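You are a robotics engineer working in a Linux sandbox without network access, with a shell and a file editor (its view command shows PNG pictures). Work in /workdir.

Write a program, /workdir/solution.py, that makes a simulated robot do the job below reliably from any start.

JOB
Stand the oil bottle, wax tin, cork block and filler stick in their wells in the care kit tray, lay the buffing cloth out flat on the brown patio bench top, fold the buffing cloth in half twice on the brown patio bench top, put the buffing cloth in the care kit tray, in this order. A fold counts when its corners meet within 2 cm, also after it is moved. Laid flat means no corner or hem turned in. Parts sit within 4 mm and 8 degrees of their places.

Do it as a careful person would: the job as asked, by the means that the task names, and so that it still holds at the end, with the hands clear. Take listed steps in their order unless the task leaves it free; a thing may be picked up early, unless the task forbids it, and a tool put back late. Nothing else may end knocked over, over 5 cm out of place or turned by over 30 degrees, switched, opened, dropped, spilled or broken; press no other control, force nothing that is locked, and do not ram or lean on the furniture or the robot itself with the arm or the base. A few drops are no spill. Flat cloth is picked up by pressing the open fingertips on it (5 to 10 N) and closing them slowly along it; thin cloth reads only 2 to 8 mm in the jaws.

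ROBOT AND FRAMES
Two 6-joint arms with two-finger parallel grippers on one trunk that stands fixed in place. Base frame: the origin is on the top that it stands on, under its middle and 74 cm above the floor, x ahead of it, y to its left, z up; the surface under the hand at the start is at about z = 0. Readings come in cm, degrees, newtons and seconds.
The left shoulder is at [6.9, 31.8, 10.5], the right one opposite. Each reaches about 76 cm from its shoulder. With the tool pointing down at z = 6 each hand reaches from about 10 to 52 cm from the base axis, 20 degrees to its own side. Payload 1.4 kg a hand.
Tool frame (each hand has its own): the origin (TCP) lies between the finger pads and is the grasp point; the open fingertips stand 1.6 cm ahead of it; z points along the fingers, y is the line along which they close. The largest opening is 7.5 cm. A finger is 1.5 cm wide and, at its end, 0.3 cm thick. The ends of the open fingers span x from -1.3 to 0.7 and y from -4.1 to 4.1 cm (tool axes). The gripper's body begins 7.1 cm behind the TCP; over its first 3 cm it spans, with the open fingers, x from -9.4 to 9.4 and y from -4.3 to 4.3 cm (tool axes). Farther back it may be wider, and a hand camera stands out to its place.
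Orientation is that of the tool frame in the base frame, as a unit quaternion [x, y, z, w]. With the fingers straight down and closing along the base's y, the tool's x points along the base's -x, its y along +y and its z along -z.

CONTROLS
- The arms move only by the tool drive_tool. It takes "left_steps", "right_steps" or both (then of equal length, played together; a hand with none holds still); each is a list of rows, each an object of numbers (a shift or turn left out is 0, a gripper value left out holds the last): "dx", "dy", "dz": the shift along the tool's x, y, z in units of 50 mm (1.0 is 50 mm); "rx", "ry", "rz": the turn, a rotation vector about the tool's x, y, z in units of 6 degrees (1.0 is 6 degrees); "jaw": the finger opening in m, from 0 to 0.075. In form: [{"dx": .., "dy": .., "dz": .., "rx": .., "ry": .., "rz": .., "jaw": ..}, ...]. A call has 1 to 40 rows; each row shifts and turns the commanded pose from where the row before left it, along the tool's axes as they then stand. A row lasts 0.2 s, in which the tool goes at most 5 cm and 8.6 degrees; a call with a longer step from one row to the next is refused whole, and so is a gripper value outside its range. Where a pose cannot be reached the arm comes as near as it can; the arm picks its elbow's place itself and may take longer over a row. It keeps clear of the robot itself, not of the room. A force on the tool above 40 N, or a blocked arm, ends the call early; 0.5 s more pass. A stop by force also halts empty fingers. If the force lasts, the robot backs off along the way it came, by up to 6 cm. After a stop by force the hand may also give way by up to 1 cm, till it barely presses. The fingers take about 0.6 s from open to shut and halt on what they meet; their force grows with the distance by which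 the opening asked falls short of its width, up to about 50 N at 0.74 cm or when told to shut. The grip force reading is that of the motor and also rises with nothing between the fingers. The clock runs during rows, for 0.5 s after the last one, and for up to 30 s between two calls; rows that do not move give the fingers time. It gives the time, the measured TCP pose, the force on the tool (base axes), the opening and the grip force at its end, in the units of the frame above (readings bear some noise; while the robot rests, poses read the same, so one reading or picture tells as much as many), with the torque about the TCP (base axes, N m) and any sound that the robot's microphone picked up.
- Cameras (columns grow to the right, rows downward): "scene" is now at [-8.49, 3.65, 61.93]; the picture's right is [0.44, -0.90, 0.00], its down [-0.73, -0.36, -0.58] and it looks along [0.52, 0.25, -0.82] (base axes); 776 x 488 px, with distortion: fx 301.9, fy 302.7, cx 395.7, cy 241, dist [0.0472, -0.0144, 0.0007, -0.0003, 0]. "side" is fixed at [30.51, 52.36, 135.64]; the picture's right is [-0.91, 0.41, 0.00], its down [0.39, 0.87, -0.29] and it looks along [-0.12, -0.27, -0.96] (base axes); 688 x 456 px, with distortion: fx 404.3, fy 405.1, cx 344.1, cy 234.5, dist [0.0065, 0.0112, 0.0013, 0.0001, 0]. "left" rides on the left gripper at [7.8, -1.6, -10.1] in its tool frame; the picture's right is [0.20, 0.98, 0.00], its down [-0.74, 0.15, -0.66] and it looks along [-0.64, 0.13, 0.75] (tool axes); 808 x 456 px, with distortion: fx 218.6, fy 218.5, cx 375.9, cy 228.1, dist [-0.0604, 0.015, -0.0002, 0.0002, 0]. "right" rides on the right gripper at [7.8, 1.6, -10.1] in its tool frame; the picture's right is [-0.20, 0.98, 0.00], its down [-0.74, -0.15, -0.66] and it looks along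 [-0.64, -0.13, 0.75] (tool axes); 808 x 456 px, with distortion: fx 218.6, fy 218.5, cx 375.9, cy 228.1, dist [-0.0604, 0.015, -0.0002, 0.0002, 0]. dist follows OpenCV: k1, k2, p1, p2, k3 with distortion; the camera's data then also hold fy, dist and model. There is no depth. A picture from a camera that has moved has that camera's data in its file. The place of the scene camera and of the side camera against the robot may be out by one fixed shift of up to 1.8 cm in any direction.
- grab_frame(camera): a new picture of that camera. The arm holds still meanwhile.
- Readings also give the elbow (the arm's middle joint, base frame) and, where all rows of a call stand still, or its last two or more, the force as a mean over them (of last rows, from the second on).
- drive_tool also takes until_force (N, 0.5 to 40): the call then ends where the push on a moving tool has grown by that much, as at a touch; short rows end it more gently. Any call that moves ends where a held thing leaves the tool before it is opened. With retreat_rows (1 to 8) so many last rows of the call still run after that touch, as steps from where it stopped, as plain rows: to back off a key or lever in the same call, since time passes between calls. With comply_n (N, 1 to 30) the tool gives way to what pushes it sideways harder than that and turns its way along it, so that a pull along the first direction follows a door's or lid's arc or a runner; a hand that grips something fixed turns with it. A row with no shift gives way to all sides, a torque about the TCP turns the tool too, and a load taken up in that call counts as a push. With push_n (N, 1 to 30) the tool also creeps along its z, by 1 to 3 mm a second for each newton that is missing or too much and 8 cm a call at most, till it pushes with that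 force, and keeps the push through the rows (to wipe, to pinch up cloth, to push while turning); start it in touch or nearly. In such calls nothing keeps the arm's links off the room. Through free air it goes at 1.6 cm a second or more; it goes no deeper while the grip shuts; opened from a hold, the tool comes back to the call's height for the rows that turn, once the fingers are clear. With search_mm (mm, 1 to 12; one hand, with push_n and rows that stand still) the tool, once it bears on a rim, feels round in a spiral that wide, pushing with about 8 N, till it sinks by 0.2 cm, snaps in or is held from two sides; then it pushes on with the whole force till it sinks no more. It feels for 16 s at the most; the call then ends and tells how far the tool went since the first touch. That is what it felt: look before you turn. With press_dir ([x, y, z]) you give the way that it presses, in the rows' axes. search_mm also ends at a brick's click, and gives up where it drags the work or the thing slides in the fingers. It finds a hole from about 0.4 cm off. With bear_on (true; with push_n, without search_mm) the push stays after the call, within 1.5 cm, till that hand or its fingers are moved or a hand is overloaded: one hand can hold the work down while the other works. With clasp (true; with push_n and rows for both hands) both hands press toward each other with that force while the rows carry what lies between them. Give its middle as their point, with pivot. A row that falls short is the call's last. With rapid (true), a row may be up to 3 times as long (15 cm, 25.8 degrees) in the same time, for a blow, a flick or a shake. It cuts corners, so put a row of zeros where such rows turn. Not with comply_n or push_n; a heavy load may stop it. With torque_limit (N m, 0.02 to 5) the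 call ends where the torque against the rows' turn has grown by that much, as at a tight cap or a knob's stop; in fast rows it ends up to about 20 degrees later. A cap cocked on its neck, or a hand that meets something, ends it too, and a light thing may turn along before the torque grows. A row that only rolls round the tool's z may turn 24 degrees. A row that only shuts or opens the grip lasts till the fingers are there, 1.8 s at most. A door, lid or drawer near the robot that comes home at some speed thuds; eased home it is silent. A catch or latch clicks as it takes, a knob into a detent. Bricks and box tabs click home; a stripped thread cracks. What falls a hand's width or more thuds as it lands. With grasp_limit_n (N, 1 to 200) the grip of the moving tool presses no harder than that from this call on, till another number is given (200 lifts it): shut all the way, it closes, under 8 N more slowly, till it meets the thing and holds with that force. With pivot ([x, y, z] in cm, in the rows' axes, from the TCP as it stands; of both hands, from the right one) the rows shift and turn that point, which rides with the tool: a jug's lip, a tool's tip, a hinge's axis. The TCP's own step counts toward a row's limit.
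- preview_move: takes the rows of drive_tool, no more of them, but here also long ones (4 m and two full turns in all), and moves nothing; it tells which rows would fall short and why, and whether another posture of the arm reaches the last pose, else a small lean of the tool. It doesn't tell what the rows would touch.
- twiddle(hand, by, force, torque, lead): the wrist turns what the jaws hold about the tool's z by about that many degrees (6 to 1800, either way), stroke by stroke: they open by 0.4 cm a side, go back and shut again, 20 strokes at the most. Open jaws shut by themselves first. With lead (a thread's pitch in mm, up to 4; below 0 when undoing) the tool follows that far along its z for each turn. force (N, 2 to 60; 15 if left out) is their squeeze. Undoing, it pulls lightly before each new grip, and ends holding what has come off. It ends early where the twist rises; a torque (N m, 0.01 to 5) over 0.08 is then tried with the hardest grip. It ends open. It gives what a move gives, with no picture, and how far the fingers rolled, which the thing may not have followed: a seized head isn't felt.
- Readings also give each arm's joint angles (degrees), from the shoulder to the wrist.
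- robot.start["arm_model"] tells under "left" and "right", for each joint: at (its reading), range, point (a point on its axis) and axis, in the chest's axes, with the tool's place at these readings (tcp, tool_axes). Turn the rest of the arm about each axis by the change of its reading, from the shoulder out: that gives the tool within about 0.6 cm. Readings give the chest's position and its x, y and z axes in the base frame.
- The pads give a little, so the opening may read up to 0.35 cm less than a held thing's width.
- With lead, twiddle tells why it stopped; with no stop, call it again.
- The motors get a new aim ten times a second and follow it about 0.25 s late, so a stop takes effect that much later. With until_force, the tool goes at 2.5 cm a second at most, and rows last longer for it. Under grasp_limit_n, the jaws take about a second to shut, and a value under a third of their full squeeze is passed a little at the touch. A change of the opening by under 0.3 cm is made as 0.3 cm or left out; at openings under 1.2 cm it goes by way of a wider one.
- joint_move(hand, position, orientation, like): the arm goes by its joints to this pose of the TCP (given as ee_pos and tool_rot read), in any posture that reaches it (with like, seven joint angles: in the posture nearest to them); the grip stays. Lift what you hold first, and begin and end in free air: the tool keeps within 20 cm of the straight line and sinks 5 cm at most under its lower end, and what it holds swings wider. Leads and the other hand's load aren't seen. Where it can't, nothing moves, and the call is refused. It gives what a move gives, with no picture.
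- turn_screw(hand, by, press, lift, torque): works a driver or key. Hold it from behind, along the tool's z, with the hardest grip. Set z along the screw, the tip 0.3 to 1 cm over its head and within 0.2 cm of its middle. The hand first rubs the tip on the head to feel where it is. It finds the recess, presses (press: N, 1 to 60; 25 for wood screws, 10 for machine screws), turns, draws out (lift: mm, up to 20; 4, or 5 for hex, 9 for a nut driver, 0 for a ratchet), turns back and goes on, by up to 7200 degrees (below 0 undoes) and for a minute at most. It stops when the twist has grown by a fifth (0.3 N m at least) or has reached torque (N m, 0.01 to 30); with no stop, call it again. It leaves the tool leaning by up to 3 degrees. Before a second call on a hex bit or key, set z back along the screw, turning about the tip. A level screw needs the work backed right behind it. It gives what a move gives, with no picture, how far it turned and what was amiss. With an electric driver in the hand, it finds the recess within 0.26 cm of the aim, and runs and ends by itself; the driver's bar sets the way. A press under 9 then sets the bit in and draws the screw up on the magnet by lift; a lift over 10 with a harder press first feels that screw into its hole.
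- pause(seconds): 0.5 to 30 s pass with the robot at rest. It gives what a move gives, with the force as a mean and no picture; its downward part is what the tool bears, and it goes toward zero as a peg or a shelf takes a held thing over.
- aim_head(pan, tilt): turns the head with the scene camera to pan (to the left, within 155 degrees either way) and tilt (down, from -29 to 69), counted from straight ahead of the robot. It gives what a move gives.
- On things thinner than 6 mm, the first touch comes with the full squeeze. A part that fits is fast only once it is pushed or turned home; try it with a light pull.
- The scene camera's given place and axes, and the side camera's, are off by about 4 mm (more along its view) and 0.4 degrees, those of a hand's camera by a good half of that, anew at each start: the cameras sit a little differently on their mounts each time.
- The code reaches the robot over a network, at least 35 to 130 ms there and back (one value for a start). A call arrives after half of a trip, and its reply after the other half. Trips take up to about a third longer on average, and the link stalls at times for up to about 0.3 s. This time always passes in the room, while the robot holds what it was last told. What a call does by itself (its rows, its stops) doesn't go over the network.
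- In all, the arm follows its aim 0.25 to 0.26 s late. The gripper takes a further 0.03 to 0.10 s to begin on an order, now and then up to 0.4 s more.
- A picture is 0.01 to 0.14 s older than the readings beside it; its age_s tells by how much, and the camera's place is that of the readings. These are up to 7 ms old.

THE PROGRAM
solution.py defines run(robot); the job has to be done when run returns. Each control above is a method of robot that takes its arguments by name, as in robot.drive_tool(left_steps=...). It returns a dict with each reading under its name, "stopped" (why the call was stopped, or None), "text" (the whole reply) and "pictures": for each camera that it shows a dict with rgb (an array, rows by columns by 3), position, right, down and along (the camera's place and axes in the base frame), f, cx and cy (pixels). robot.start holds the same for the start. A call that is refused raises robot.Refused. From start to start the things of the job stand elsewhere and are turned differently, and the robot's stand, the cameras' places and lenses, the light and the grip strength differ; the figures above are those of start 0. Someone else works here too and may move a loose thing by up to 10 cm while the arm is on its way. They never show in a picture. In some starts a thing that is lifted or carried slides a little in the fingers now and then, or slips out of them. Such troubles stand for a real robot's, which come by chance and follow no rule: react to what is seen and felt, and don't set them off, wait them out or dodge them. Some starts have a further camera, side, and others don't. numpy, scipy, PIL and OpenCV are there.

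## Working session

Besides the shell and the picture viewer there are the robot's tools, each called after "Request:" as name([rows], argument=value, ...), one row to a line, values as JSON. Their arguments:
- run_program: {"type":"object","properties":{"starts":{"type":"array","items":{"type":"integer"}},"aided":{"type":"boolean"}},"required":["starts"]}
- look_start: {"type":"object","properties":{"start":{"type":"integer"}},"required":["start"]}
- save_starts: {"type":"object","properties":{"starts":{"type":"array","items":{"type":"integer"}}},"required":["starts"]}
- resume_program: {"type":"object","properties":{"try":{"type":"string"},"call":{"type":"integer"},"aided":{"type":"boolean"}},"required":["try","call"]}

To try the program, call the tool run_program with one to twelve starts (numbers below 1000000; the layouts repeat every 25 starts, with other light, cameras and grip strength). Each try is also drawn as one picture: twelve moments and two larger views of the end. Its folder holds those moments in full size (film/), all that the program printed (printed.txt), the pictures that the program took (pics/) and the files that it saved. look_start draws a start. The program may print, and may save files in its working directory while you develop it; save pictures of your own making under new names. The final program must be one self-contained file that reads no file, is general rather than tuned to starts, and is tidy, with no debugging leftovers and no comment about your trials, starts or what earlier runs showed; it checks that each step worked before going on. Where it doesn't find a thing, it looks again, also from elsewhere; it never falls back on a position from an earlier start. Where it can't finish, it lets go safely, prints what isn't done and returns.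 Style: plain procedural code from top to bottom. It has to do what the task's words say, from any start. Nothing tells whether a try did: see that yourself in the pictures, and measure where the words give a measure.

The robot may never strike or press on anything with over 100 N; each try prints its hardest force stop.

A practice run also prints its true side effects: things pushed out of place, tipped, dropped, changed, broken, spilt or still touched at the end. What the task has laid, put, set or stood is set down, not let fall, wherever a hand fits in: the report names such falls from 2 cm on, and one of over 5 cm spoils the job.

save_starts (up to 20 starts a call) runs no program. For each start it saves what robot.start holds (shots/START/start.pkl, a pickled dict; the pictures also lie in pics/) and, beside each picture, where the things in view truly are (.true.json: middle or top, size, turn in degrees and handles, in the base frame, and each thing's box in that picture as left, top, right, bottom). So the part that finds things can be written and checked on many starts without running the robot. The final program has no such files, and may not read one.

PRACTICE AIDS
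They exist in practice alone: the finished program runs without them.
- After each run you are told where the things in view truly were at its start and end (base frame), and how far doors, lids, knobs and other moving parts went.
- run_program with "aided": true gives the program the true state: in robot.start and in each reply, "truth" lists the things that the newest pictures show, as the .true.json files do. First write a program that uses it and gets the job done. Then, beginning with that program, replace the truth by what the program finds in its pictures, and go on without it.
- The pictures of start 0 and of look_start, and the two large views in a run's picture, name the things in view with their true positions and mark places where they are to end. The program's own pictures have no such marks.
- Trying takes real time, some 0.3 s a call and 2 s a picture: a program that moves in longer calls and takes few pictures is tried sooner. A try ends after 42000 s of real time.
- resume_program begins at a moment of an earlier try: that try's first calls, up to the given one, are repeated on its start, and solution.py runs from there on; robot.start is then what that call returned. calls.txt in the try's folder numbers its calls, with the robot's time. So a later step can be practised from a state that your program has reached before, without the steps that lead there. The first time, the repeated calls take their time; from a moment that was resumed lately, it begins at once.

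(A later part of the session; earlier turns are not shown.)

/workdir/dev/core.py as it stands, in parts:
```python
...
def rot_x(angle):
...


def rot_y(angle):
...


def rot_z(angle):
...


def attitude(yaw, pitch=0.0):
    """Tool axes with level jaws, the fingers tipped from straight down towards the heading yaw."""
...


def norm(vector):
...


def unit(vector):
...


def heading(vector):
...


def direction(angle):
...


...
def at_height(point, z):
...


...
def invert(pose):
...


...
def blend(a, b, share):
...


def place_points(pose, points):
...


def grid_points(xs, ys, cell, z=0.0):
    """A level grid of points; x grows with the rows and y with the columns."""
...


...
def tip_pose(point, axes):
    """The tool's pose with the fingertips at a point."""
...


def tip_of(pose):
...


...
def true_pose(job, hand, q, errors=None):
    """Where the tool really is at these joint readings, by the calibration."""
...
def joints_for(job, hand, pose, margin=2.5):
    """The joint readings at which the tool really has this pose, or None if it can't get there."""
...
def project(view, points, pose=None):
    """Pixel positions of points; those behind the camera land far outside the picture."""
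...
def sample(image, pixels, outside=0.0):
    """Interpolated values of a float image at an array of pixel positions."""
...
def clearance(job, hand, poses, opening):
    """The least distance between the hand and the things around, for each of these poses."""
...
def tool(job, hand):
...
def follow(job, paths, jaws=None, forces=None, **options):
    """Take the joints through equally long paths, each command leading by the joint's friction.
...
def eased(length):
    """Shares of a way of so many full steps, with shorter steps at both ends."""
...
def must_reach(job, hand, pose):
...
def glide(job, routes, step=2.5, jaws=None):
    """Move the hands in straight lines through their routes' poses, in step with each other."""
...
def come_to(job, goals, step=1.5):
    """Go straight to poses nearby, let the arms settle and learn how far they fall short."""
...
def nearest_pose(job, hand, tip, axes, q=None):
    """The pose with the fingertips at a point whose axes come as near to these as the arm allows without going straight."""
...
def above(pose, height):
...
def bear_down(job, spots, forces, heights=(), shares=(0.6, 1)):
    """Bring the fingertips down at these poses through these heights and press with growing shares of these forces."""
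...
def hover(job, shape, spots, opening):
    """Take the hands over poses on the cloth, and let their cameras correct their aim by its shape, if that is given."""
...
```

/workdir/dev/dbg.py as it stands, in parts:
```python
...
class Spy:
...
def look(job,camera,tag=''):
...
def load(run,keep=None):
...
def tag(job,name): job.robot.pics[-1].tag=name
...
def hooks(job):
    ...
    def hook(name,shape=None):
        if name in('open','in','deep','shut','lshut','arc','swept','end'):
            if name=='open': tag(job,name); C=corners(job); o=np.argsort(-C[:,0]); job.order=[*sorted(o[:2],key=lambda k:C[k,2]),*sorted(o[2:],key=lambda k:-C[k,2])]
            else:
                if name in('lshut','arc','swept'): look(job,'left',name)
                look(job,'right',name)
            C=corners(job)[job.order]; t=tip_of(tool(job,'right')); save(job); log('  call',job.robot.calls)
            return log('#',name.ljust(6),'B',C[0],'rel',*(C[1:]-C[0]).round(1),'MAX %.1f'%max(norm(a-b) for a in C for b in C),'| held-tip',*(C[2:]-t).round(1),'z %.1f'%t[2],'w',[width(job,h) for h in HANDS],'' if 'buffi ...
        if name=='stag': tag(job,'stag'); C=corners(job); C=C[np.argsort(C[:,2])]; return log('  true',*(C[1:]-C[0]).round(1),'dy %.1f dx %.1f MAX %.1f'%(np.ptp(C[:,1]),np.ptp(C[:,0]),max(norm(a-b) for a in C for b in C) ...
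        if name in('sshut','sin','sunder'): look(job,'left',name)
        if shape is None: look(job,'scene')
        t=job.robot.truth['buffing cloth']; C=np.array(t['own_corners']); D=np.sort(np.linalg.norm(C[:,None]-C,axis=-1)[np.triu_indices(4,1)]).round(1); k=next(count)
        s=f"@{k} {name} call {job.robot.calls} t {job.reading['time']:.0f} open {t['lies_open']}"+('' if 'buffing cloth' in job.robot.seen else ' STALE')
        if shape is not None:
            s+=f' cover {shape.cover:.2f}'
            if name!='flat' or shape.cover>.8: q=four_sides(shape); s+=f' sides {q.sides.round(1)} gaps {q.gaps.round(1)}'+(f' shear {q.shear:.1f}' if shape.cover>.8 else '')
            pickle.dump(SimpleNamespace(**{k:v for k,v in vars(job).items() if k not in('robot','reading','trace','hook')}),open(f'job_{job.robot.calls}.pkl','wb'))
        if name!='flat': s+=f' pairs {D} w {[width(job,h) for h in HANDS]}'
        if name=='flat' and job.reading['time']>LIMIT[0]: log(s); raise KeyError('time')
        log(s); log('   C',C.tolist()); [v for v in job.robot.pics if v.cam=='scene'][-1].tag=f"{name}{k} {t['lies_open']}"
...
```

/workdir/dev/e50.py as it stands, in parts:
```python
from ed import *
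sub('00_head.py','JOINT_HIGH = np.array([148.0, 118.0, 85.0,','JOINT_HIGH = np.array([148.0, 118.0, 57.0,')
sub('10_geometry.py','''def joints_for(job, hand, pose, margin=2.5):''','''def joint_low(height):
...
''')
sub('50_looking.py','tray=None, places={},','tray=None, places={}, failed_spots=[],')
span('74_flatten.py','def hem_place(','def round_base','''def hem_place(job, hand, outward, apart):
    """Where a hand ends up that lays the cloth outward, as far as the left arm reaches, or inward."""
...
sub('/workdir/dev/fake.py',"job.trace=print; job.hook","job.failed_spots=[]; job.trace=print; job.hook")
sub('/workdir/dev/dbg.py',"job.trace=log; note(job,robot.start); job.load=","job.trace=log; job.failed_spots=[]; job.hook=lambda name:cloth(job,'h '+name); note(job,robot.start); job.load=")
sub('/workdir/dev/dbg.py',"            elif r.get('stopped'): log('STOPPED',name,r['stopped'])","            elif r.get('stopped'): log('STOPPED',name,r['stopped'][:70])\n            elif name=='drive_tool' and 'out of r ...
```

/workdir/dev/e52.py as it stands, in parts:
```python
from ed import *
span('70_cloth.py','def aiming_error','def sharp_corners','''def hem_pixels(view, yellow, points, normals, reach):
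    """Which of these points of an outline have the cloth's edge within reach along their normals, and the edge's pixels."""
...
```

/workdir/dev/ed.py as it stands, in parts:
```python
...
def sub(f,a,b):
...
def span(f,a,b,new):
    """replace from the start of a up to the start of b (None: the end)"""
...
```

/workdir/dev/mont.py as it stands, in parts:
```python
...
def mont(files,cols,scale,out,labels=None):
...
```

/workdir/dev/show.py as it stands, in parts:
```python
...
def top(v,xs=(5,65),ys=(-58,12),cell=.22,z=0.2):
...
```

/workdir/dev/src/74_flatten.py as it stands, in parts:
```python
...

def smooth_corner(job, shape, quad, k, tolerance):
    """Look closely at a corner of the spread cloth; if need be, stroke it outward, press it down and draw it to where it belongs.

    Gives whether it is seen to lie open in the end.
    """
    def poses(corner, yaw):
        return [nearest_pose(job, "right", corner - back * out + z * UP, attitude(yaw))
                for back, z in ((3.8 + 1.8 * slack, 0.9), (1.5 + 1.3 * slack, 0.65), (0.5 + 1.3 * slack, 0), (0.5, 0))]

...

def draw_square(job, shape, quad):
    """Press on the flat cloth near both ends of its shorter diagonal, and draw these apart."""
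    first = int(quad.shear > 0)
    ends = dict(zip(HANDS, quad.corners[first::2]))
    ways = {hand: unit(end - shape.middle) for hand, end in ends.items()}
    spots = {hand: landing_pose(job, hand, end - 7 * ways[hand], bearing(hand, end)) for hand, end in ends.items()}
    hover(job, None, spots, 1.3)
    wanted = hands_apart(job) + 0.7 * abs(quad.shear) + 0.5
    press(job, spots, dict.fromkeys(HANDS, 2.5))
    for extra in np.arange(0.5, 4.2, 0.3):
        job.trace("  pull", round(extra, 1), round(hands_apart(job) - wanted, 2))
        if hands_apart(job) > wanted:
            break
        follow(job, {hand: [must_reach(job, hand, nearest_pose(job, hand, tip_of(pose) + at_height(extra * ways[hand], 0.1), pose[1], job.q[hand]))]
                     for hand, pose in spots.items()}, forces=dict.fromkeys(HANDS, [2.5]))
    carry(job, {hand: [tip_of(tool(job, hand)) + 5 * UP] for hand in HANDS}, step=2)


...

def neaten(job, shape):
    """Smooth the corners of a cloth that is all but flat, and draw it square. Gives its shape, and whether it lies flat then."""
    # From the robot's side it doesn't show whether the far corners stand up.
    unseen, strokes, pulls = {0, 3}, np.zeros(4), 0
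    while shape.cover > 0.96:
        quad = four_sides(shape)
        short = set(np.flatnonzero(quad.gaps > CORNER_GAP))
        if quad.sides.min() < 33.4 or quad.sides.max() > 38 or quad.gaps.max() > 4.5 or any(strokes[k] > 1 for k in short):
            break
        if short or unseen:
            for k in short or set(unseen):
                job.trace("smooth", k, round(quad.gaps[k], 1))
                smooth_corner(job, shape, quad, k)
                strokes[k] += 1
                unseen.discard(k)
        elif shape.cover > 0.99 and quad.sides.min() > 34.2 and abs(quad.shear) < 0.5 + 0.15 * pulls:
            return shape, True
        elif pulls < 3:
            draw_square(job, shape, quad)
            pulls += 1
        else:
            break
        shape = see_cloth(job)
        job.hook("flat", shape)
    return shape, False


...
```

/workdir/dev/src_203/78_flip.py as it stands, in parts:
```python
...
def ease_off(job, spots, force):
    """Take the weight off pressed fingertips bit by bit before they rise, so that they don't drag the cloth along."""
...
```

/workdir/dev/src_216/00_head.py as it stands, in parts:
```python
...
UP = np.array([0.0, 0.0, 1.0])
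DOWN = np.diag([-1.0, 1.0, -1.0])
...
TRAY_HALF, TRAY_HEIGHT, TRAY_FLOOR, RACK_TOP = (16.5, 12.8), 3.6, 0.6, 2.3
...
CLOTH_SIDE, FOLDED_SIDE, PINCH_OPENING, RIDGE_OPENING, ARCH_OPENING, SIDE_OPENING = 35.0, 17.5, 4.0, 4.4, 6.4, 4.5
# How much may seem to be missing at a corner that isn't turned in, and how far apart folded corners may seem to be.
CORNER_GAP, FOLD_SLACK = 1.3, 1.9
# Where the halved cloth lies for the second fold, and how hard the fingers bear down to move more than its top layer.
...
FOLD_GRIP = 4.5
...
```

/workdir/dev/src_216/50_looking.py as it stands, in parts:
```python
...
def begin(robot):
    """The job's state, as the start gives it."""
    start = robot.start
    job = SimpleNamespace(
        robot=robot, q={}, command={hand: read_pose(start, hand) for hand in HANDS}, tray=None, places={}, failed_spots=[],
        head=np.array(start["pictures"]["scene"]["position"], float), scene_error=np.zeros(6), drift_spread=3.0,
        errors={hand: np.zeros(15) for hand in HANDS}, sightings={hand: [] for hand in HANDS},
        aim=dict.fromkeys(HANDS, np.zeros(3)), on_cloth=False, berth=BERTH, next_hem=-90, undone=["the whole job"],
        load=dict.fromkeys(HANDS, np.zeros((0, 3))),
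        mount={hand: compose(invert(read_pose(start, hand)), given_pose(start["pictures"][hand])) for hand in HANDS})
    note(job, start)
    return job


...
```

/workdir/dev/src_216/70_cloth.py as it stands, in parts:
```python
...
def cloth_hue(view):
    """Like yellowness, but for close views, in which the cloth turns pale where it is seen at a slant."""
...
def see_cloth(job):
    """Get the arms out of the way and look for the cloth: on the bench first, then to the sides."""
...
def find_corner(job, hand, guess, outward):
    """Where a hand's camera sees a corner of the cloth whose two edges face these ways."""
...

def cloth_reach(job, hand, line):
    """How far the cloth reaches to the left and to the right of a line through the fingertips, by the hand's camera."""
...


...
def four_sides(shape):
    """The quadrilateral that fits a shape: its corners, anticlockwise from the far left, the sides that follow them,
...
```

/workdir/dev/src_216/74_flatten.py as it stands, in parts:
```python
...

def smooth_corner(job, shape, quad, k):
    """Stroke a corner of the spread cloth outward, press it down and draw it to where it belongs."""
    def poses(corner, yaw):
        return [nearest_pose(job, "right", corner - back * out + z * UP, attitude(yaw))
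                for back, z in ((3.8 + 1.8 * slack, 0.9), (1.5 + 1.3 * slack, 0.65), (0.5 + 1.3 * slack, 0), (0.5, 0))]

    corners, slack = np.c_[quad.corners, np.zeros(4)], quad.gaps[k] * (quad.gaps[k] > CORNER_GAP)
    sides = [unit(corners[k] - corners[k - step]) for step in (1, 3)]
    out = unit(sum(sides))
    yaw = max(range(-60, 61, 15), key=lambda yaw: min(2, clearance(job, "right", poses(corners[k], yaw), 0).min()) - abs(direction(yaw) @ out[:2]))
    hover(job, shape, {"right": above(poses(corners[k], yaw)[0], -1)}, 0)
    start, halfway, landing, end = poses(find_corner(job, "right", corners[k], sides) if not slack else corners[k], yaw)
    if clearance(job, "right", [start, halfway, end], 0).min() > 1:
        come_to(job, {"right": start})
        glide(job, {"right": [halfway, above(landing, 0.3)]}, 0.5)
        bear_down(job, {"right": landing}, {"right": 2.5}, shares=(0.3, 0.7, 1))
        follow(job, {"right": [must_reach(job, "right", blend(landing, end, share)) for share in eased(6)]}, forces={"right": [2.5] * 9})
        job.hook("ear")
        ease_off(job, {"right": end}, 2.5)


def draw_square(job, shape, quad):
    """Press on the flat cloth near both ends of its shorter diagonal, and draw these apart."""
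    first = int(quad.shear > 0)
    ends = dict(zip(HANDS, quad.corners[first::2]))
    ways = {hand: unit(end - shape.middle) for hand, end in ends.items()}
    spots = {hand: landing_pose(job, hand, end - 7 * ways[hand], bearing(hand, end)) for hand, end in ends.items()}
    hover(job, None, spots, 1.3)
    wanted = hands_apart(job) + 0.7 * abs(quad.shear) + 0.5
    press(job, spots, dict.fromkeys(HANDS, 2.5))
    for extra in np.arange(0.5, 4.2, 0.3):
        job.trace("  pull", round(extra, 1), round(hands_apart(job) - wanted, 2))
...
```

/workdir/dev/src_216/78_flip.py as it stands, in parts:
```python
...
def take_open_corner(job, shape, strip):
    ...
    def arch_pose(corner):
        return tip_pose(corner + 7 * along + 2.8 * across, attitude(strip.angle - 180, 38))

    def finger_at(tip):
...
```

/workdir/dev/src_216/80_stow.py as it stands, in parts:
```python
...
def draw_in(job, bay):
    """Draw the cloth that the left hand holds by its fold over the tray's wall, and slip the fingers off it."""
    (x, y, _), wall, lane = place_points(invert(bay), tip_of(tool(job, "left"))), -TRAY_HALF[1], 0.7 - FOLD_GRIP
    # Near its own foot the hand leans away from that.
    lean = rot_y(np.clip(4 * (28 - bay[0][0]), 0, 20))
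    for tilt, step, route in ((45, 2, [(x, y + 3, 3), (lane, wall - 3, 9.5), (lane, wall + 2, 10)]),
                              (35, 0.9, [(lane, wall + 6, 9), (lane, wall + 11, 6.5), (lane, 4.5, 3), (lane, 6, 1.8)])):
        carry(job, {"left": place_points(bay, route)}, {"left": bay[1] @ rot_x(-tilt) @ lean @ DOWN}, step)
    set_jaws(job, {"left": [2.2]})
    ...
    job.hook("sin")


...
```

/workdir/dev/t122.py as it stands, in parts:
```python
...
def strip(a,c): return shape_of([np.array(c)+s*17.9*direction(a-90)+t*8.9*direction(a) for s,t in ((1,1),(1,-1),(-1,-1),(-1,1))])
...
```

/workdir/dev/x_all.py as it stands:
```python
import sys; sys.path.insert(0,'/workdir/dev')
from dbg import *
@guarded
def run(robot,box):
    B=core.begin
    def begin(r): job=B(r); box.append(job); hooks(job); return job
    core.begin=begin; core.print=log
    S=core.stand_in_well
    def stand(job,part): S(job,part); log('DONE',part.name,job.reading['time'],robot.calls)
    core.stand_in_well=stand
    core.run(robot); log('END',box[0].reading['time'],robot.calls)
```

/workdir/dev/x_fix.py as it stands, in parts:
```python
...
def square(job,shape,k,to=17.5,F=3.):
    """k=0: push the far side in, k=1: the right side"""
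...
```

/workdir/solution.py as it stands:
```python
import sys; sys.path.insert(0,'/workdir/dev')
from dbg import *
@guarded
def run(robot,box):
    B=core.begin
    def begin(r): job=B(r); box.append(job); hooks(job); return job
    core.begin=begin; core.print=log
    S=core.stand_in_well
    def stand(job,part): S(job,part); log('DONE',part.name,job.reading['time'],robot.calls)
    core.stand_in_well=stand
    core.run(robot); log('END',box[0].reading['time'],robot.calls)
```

```bash
cd /workdir/dev && python3 - <<'EOF'
from ed import *
span('74_flatten.py','def smooth_corner','def draw_square','''def smooth_corner(job, shape, quad, k):
    """Look closely at a corner of the spread cloth; if need be, stroke it outward, press it down and draw it to where it belongs.

    Gives whether it is seen to lie open in the end.
    """
    def poses(corner, yaw):
        return [nearest_pose(job, "right", corner - back * out + z * UP, attitude(yaw))
                for back, z in ((3.8 + 1.8 * slack, 0.9), (1.5 + 1.3 * slack, 0.65), (0.5 + 1.3 * slack, 0), (0.5, 0))]

    def merit(yaw):
        return min(2, *clearance(job, "right", poses(corners[k], yaw), 0)) - abs(direction(yaw) @ out[:2])

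    corners, slack = np.c_[quad.corners, np.zeros(4)], quad.gaps[k] * (quad.gaps[k] > CORNER_GAP)
    sides = [unit(corners[k] - corners[k - step]) for step in (1, 3)]
    out = unit(sum(sides))
    yaw = max(range(-60, 61, 15), key=merit)
    hover(job, shape, {"right": above(poses(corners[k], yaw)[0], -1)}, 0)
    # From the robot's side it doesn't show whether a far corner stands up.
    if out[0] < 0 and not slack and lies_open(job, corners[k], out):
        return True
    start, halfway, landing, end = poses(corners[k] if slack else find_corner(job, "right", corners[k], sides), yaw)
    if clearance(job, "right", [start, halfway, end], 0).min() > 1:
        come_to(job, {"right": start})
        glide(job, {"right": [halfway, above(landing, 0.3)]}, 0.5)
        bear_down(job, {"right": landing}, {"right": 2.5}, shares=(0.3, 0.7, 1))
        follow(job, {"right": [must_reach(job, "right", blend(landing, end, share)) for share in eased(6)]}, forces={"right": [2.5] * 9})
        ease_off(job, {"right": end}, 2.5)
    return lies_open(job, corners[k], out)


''')
span('74_flatten.py','def neaten','        elif shape.cover > 0.99','''def neaten(job, shape):
    """Smooth the corners of a cloth that is all but flat, and draw it square. Gives its shape, and whether it lies flat then."""
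    smoothed, pulls = False, 0
    while shape.cover > 0.96:
        quad = four_sides(shape)
        if quad.sides.min() < 33.4 or quad.sides.max() > 38 or quad.gaps.max() > (CORNER_GAP + 0.4 if smoothed else 4.5):
            break
        if not smoothed:
            for k in (1, 2, 3, 0):
                if not smooth_corner(job, shape, quad, k):
                    # A crease may keep a corner's tip up for good, so each time a little more is let pass.
                    job.next_hem, job.blunt_tip = -90 if k < 2 else 90, job.blunt_tip + 0.06
                    return see_cloth(job), False
            smoothed = True
''')
sub('70_cloth.py','def cloth_reach','''def lies_open(job, corner, out):
    """Whether the right hand's camera sees a sharp tip at a corner of the cloth, which points this way."""
    view, patch = look(job, "right"), grid_points((-7, 4), (-6, 6), 0.1, 0.3)
    yellow = sample(cloth_hue(view), project(view, place_points((corner, rot_z(heading(out))), patch))) > 0.5
    patches = ndimage.label(yellow)[0]
    depths = patch[patches == np.bincount(patches.ravel(), yellow.ravel()).argmax(), 0]
    missing = (0.01 * np.sum(depths > depths[-10:].min() - 1.25) - 2.25) / 3
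    job.trace("  tip", corner.round(), round(missing, 2))
    job.hook("tip")
    return missing < job.blunt_tip


def cloth_reach''')
sub('50_looking.py','next_hem=-90, undone=["the whole job"],\n        load=','next_hem=-90, blunt_tip=BLUNT_TIP,\n        undone=["the whole job"], load=')
sub('00_head.py','''# How much may seem to be missing at a corner that isn't turned in, and how far apart folded corners may seem to be.
CORNER_GAP, FOLD_SLACK = 1.3, 1.9''','''# How much may seem to be missing at a corner that isn't turned in, from afar and from close by,
# and how far apart folded corners may seem to be.
CORNER_GAP, BLUNT_TIP, FOLD_SLACK = 1.3, 0.47, 1.9''')
sub('78_flip.py','''        return tip_pose(corner + 7 * along + 2.8 * across, attitude(strip.angle - 180, 38))
''','''        poses = [tip_pose(corner + 7 * along + 2.8 * across, attitude(strip.angle - 180, pitch)) for pitch in (38, 40, 42, 44)]
        return next((pose for pose in poses if joints_for(job, "left", above(pose, 4.5), -8) is not None), poses[-1])
''')
span('80_stow.py','    (x, y, _), wall, lane','    for tilt, step','''    # Near its own foot the hand leans away from that.
    lean = np.clip(4 * (28 - bay[0][0]), 0, 20)
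    (x, y, _), wall, lane = place_points(invert(bay), tip_of(tool(job, "left"))), -TRAY_HALF[1], 0.7 - FOLD_GRIP + lean / 50
''')
sub('80_stow.py','bay[1] @ rot_x(-tilt) @ lean @ DOWN','bay[1] @ rot_z(0.57 * lean) @ rot_x(-tilt) @ rot_y(lean) @ DOWN')
sub('/workdir/dev/dbg.py',"        if name=='stag':","        if name=='tip': return tag(job,name)\n        if name=='stag':")
EOF
python3 build.py lint; python3 t144.py | tail -5; cat t144.py | head -40
cat > fl3.py <<'EOF'
from show import *
ims=[];lab=[]
for d in sorted(sum([glob.glob(f'/workdir/runs/{r}*') for r in sys.argv[1].split(',')],[])):
    run=d.split('/')[-1]; job,V=load(run,lambda v:v.tag.startswith(('flat','centred')))
    for a,b in zip(V,V[1:]):
        if b.tag.startswith('centred'): ims.append(top(a,(12,60),(-43,5),.13)); lab.append(run[9:]+a.tag)
mont(ims,5,1,'m1.png',lab)
EOF
python3 fl3.py 216
```

```text
part_edges shadows above
pick shadows hover
hem_pixels shadows inside
cloth_reach shadows inside
sharp_corners shadows outline
stretches shadows outline
lines 2541 longest 149 over 140 8
(32.5, 22) closed gap,clL,clR [-0.2  2.3  0.9] at [ 24. -10.  -2.] [ 25. -24.   2.] tilt [36. 66.]
(32.5, 22) over gap,clL,clR [8.5 3.  0.3] at [ 26. -10.  -1.] [ 52. -24.   2.] tilt [38. 70.]
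(32.5, 22) take gap,clL,clR [-0.7  0.8  3.5] at [ 23. -19.   2.] [ 24. -22.   0.] tilt [62. 30.]
(32.5, 22) in gap,clL,clR [16.7  1.6 13.9] at [25. 28.  2.] [ 17. -59.  23.] tilt [60. 30.]
(32.5, 22) park gap,clL,clR [47.7  3.5 13.9] at [25. 31.  9.] [ 17. -59.  23.] tilt [34. 30.]
from fake import *
import dbg; dbg.log=lambda *a,**k:None
core.smooth=core.smooth; core.find_corner=lambda job,hand,g,o:at_height(g,0); core.find_arch=lambda job,s,g:(g+.3*UP,.5)
for tray in ((32.5,12),(27.5,12),(32.5,22)):
    job=pickle.load(open('../runs/195_start130/job_70.pkl','rb')); job.trace=lambda *a,**k:None; job.hook=lambda n,*a:n=="ear" and print("  ear",tip_of(tool(job,"right")).round(),round(yaw_of(tool(job,"right")))); F=Fake(job); job.tray=(np.array([*tray,0.]),job.tray[1]); true_parts(job); job.edge=tray[0]+30
    def see(tag): R=np.vstack(F.rows); F.rows=[]; print(tray,tag,'gap,clL,clR',R[:,6:9].min(0).round(1),'at',R[R[:,7].argmin(),:3].round(),R[R[:,8].argmin(),3:6].round(),'tilt',R[:,9:].max(0).round())
    lane=hem_place(job,'left',False,0)[1]; S=shape_of([(55,lane+3),(20,lane+3),(20,lane-32),(55,lane-32)])
    core.see_fold=lambda *a:None; core.see_cloth=lambda job:S
    park(job); lay_out(job,S,choose_hold(job,S,np.array([-1,0]))); see('in')
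    S2=shape_of([(51,lane+3),(16,lane+3),(16,lane-32),(51,lane-32)]); core.see_cloth=lambda job:park(job) or S2; park(job); fold_once(job,S); see("fold")
    lane=left_lane(job); park(job); slide(job,np.array([36.,lane-16]),STRIP_PLACE,-93,{h:3*direction(180)+12*direction(180+s) for h,s in zip(HANDS,(-90,90))},0,5.); see('turn')
    S=shape_of([(58.3,-10),(22.9,-10),(22.9,-28),(58.3,-28)]); st=strip_layout(S); job.berth=-5; park(job)
    o=take_open_corner(job,S,st); see('open'); take_closed_corner(job,st); see('closed'); turn_over(job,st,o); see('over')
    bay=compose(job.tray,(at_height(BAY_CENTRE,0),np.eye(3))); ready=np.array([max(bay[0][0], 26.5), min(bay[0][1] - 30, -15.5)]); park(job); take_fold(job,ready,90); see('take'); draw_in(job,bay); see('in'); park(job); see('park')
```

View /workdir/dev/m1.png

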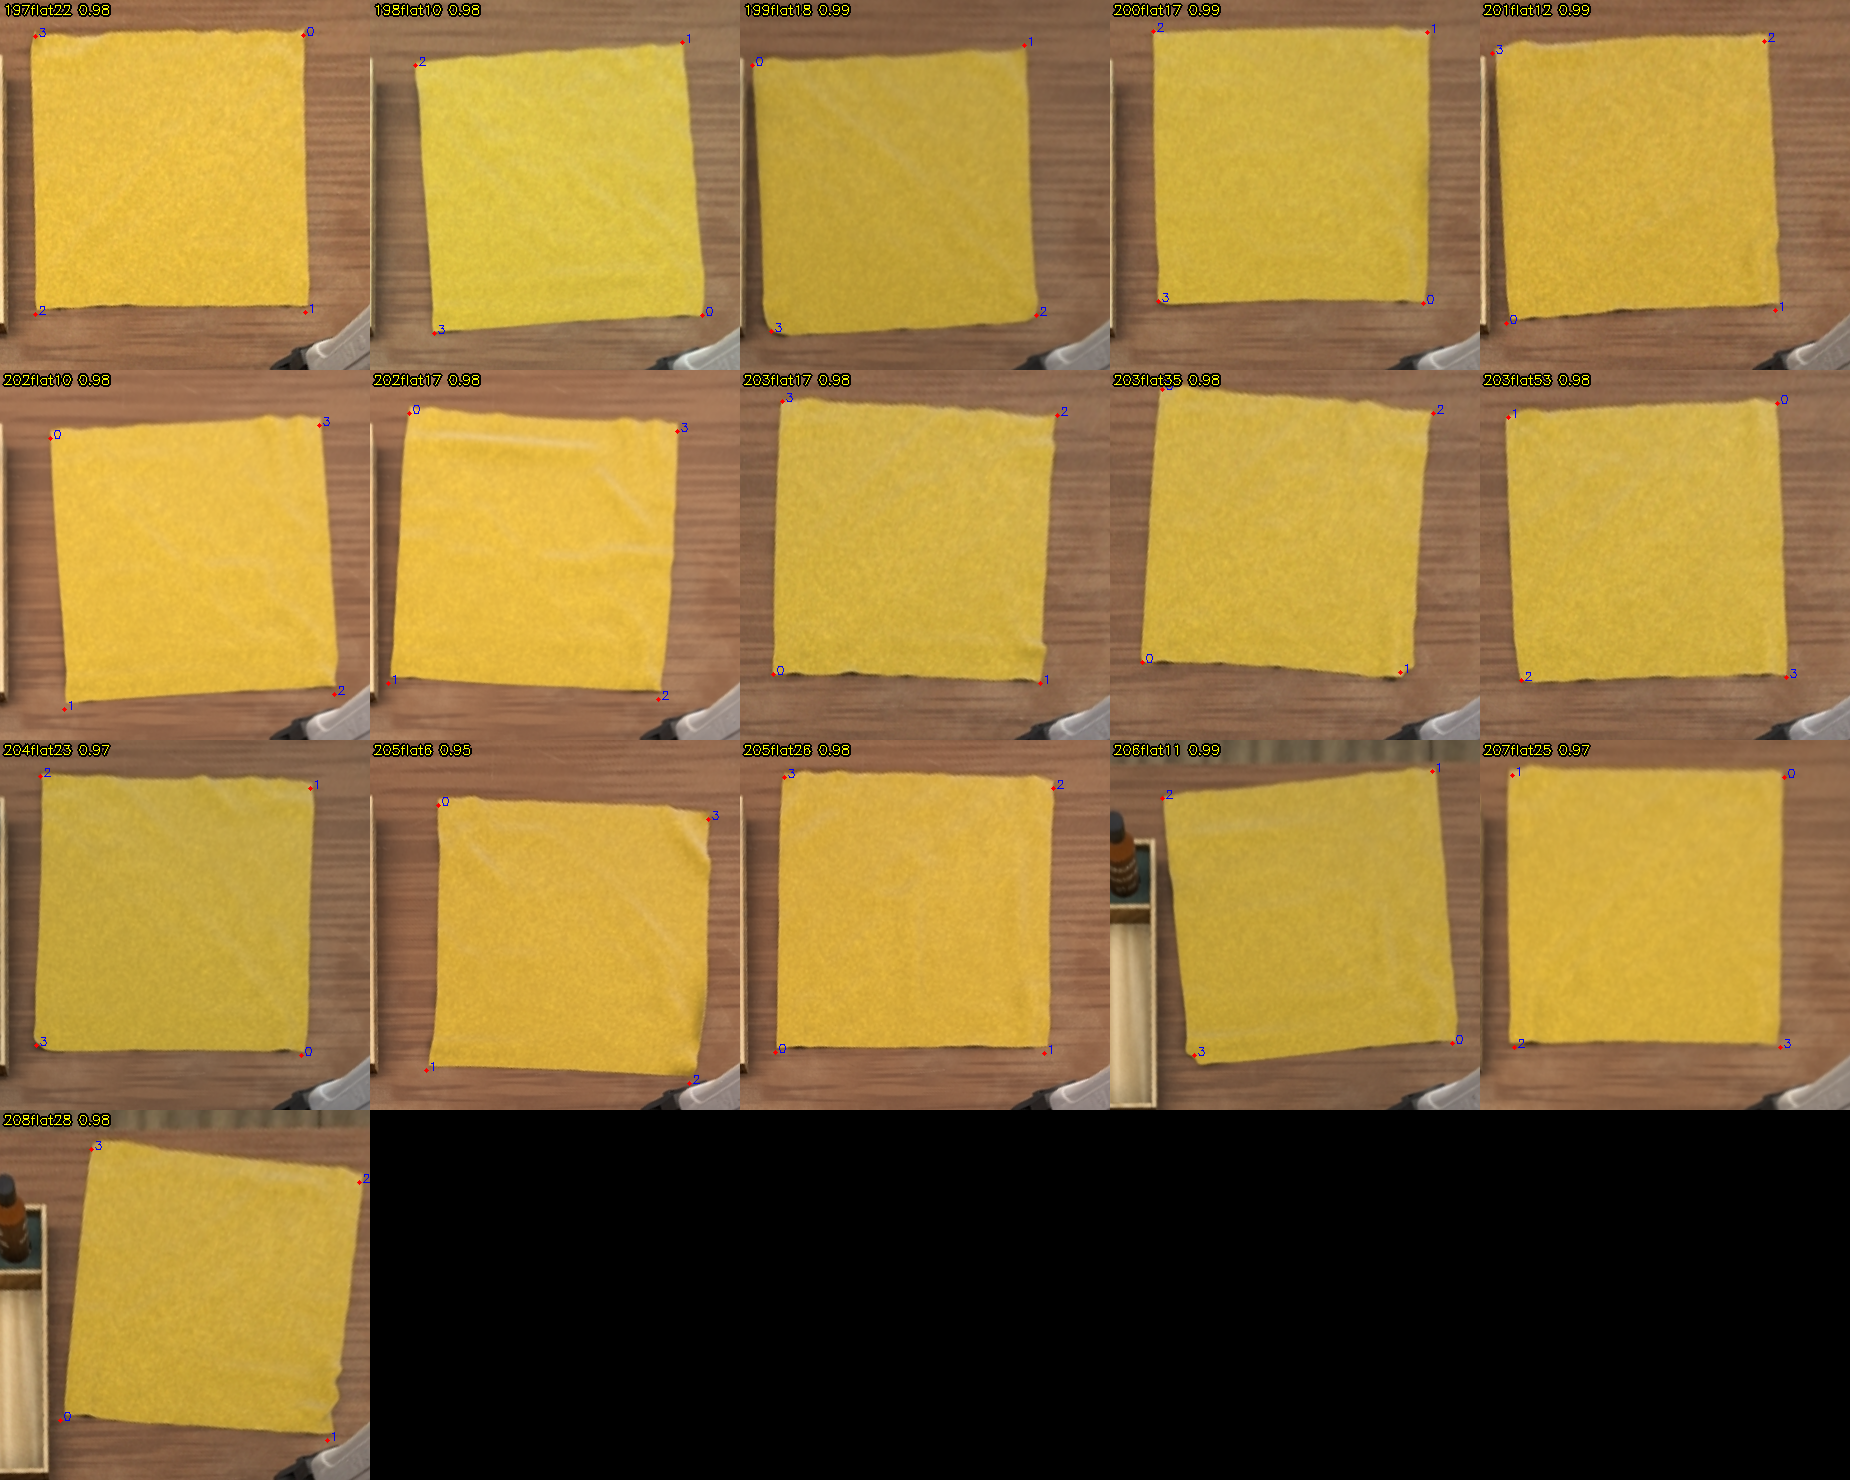

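```bash
cd /workdir/dev && ls ../runs/216_start197 | grep -v job_; cat > t218.py <<'EOF'
from show import *
for d in sorted(glob.glob('/workdir/runs/216_*'))[:8]:
    run=d.split('/')[-1]; job,V0=pickle.load(open(d+'/views.pkl','rb'))
    want={V0[i-1].file for i,v in enumerate(V0) if v.tag.startswith('ear')}
    job,V=load(run,lambda v:v.file in want); job.hook=lambda n:None; job.blunt_tip=.47; job.trace=lambda *a:print(a[2],end=' ')
    for v in V:
        C=np.array(v.truth['buffing cloth']['own_corners']); tip=tip_of(true_pose(job,'right',v.arms['right'])); c=C[np.argmin(np.linalg.norm(C-tip,axis=1))]
        core.look=lambda *a:v; lies_open(job,at_height(c,0),at_height(unit(c-C.mean(0)),0))
    print()
EOF
python3 t218.py; cp x_all.py ../solution.py; cp -r src src_217
```

```text
calls.txt
film
film.png
log.txt
pics
printed.txt
solution.py
v
views.pkl
0.07 0.05 0.78 0.71 0.43 0.01 
0.17 0.1 
0.34 0.15 0.64 
-0.08 0.12 0.1 0.05 
0.76 0.26 0.14 
0.2 0.11 0.09 0.11 
0.99 1.29 0.3 0.03 0.24 0.07 0.52 0.23 
0.85 0.2 0.27 0.04 0.05 0.28 
```

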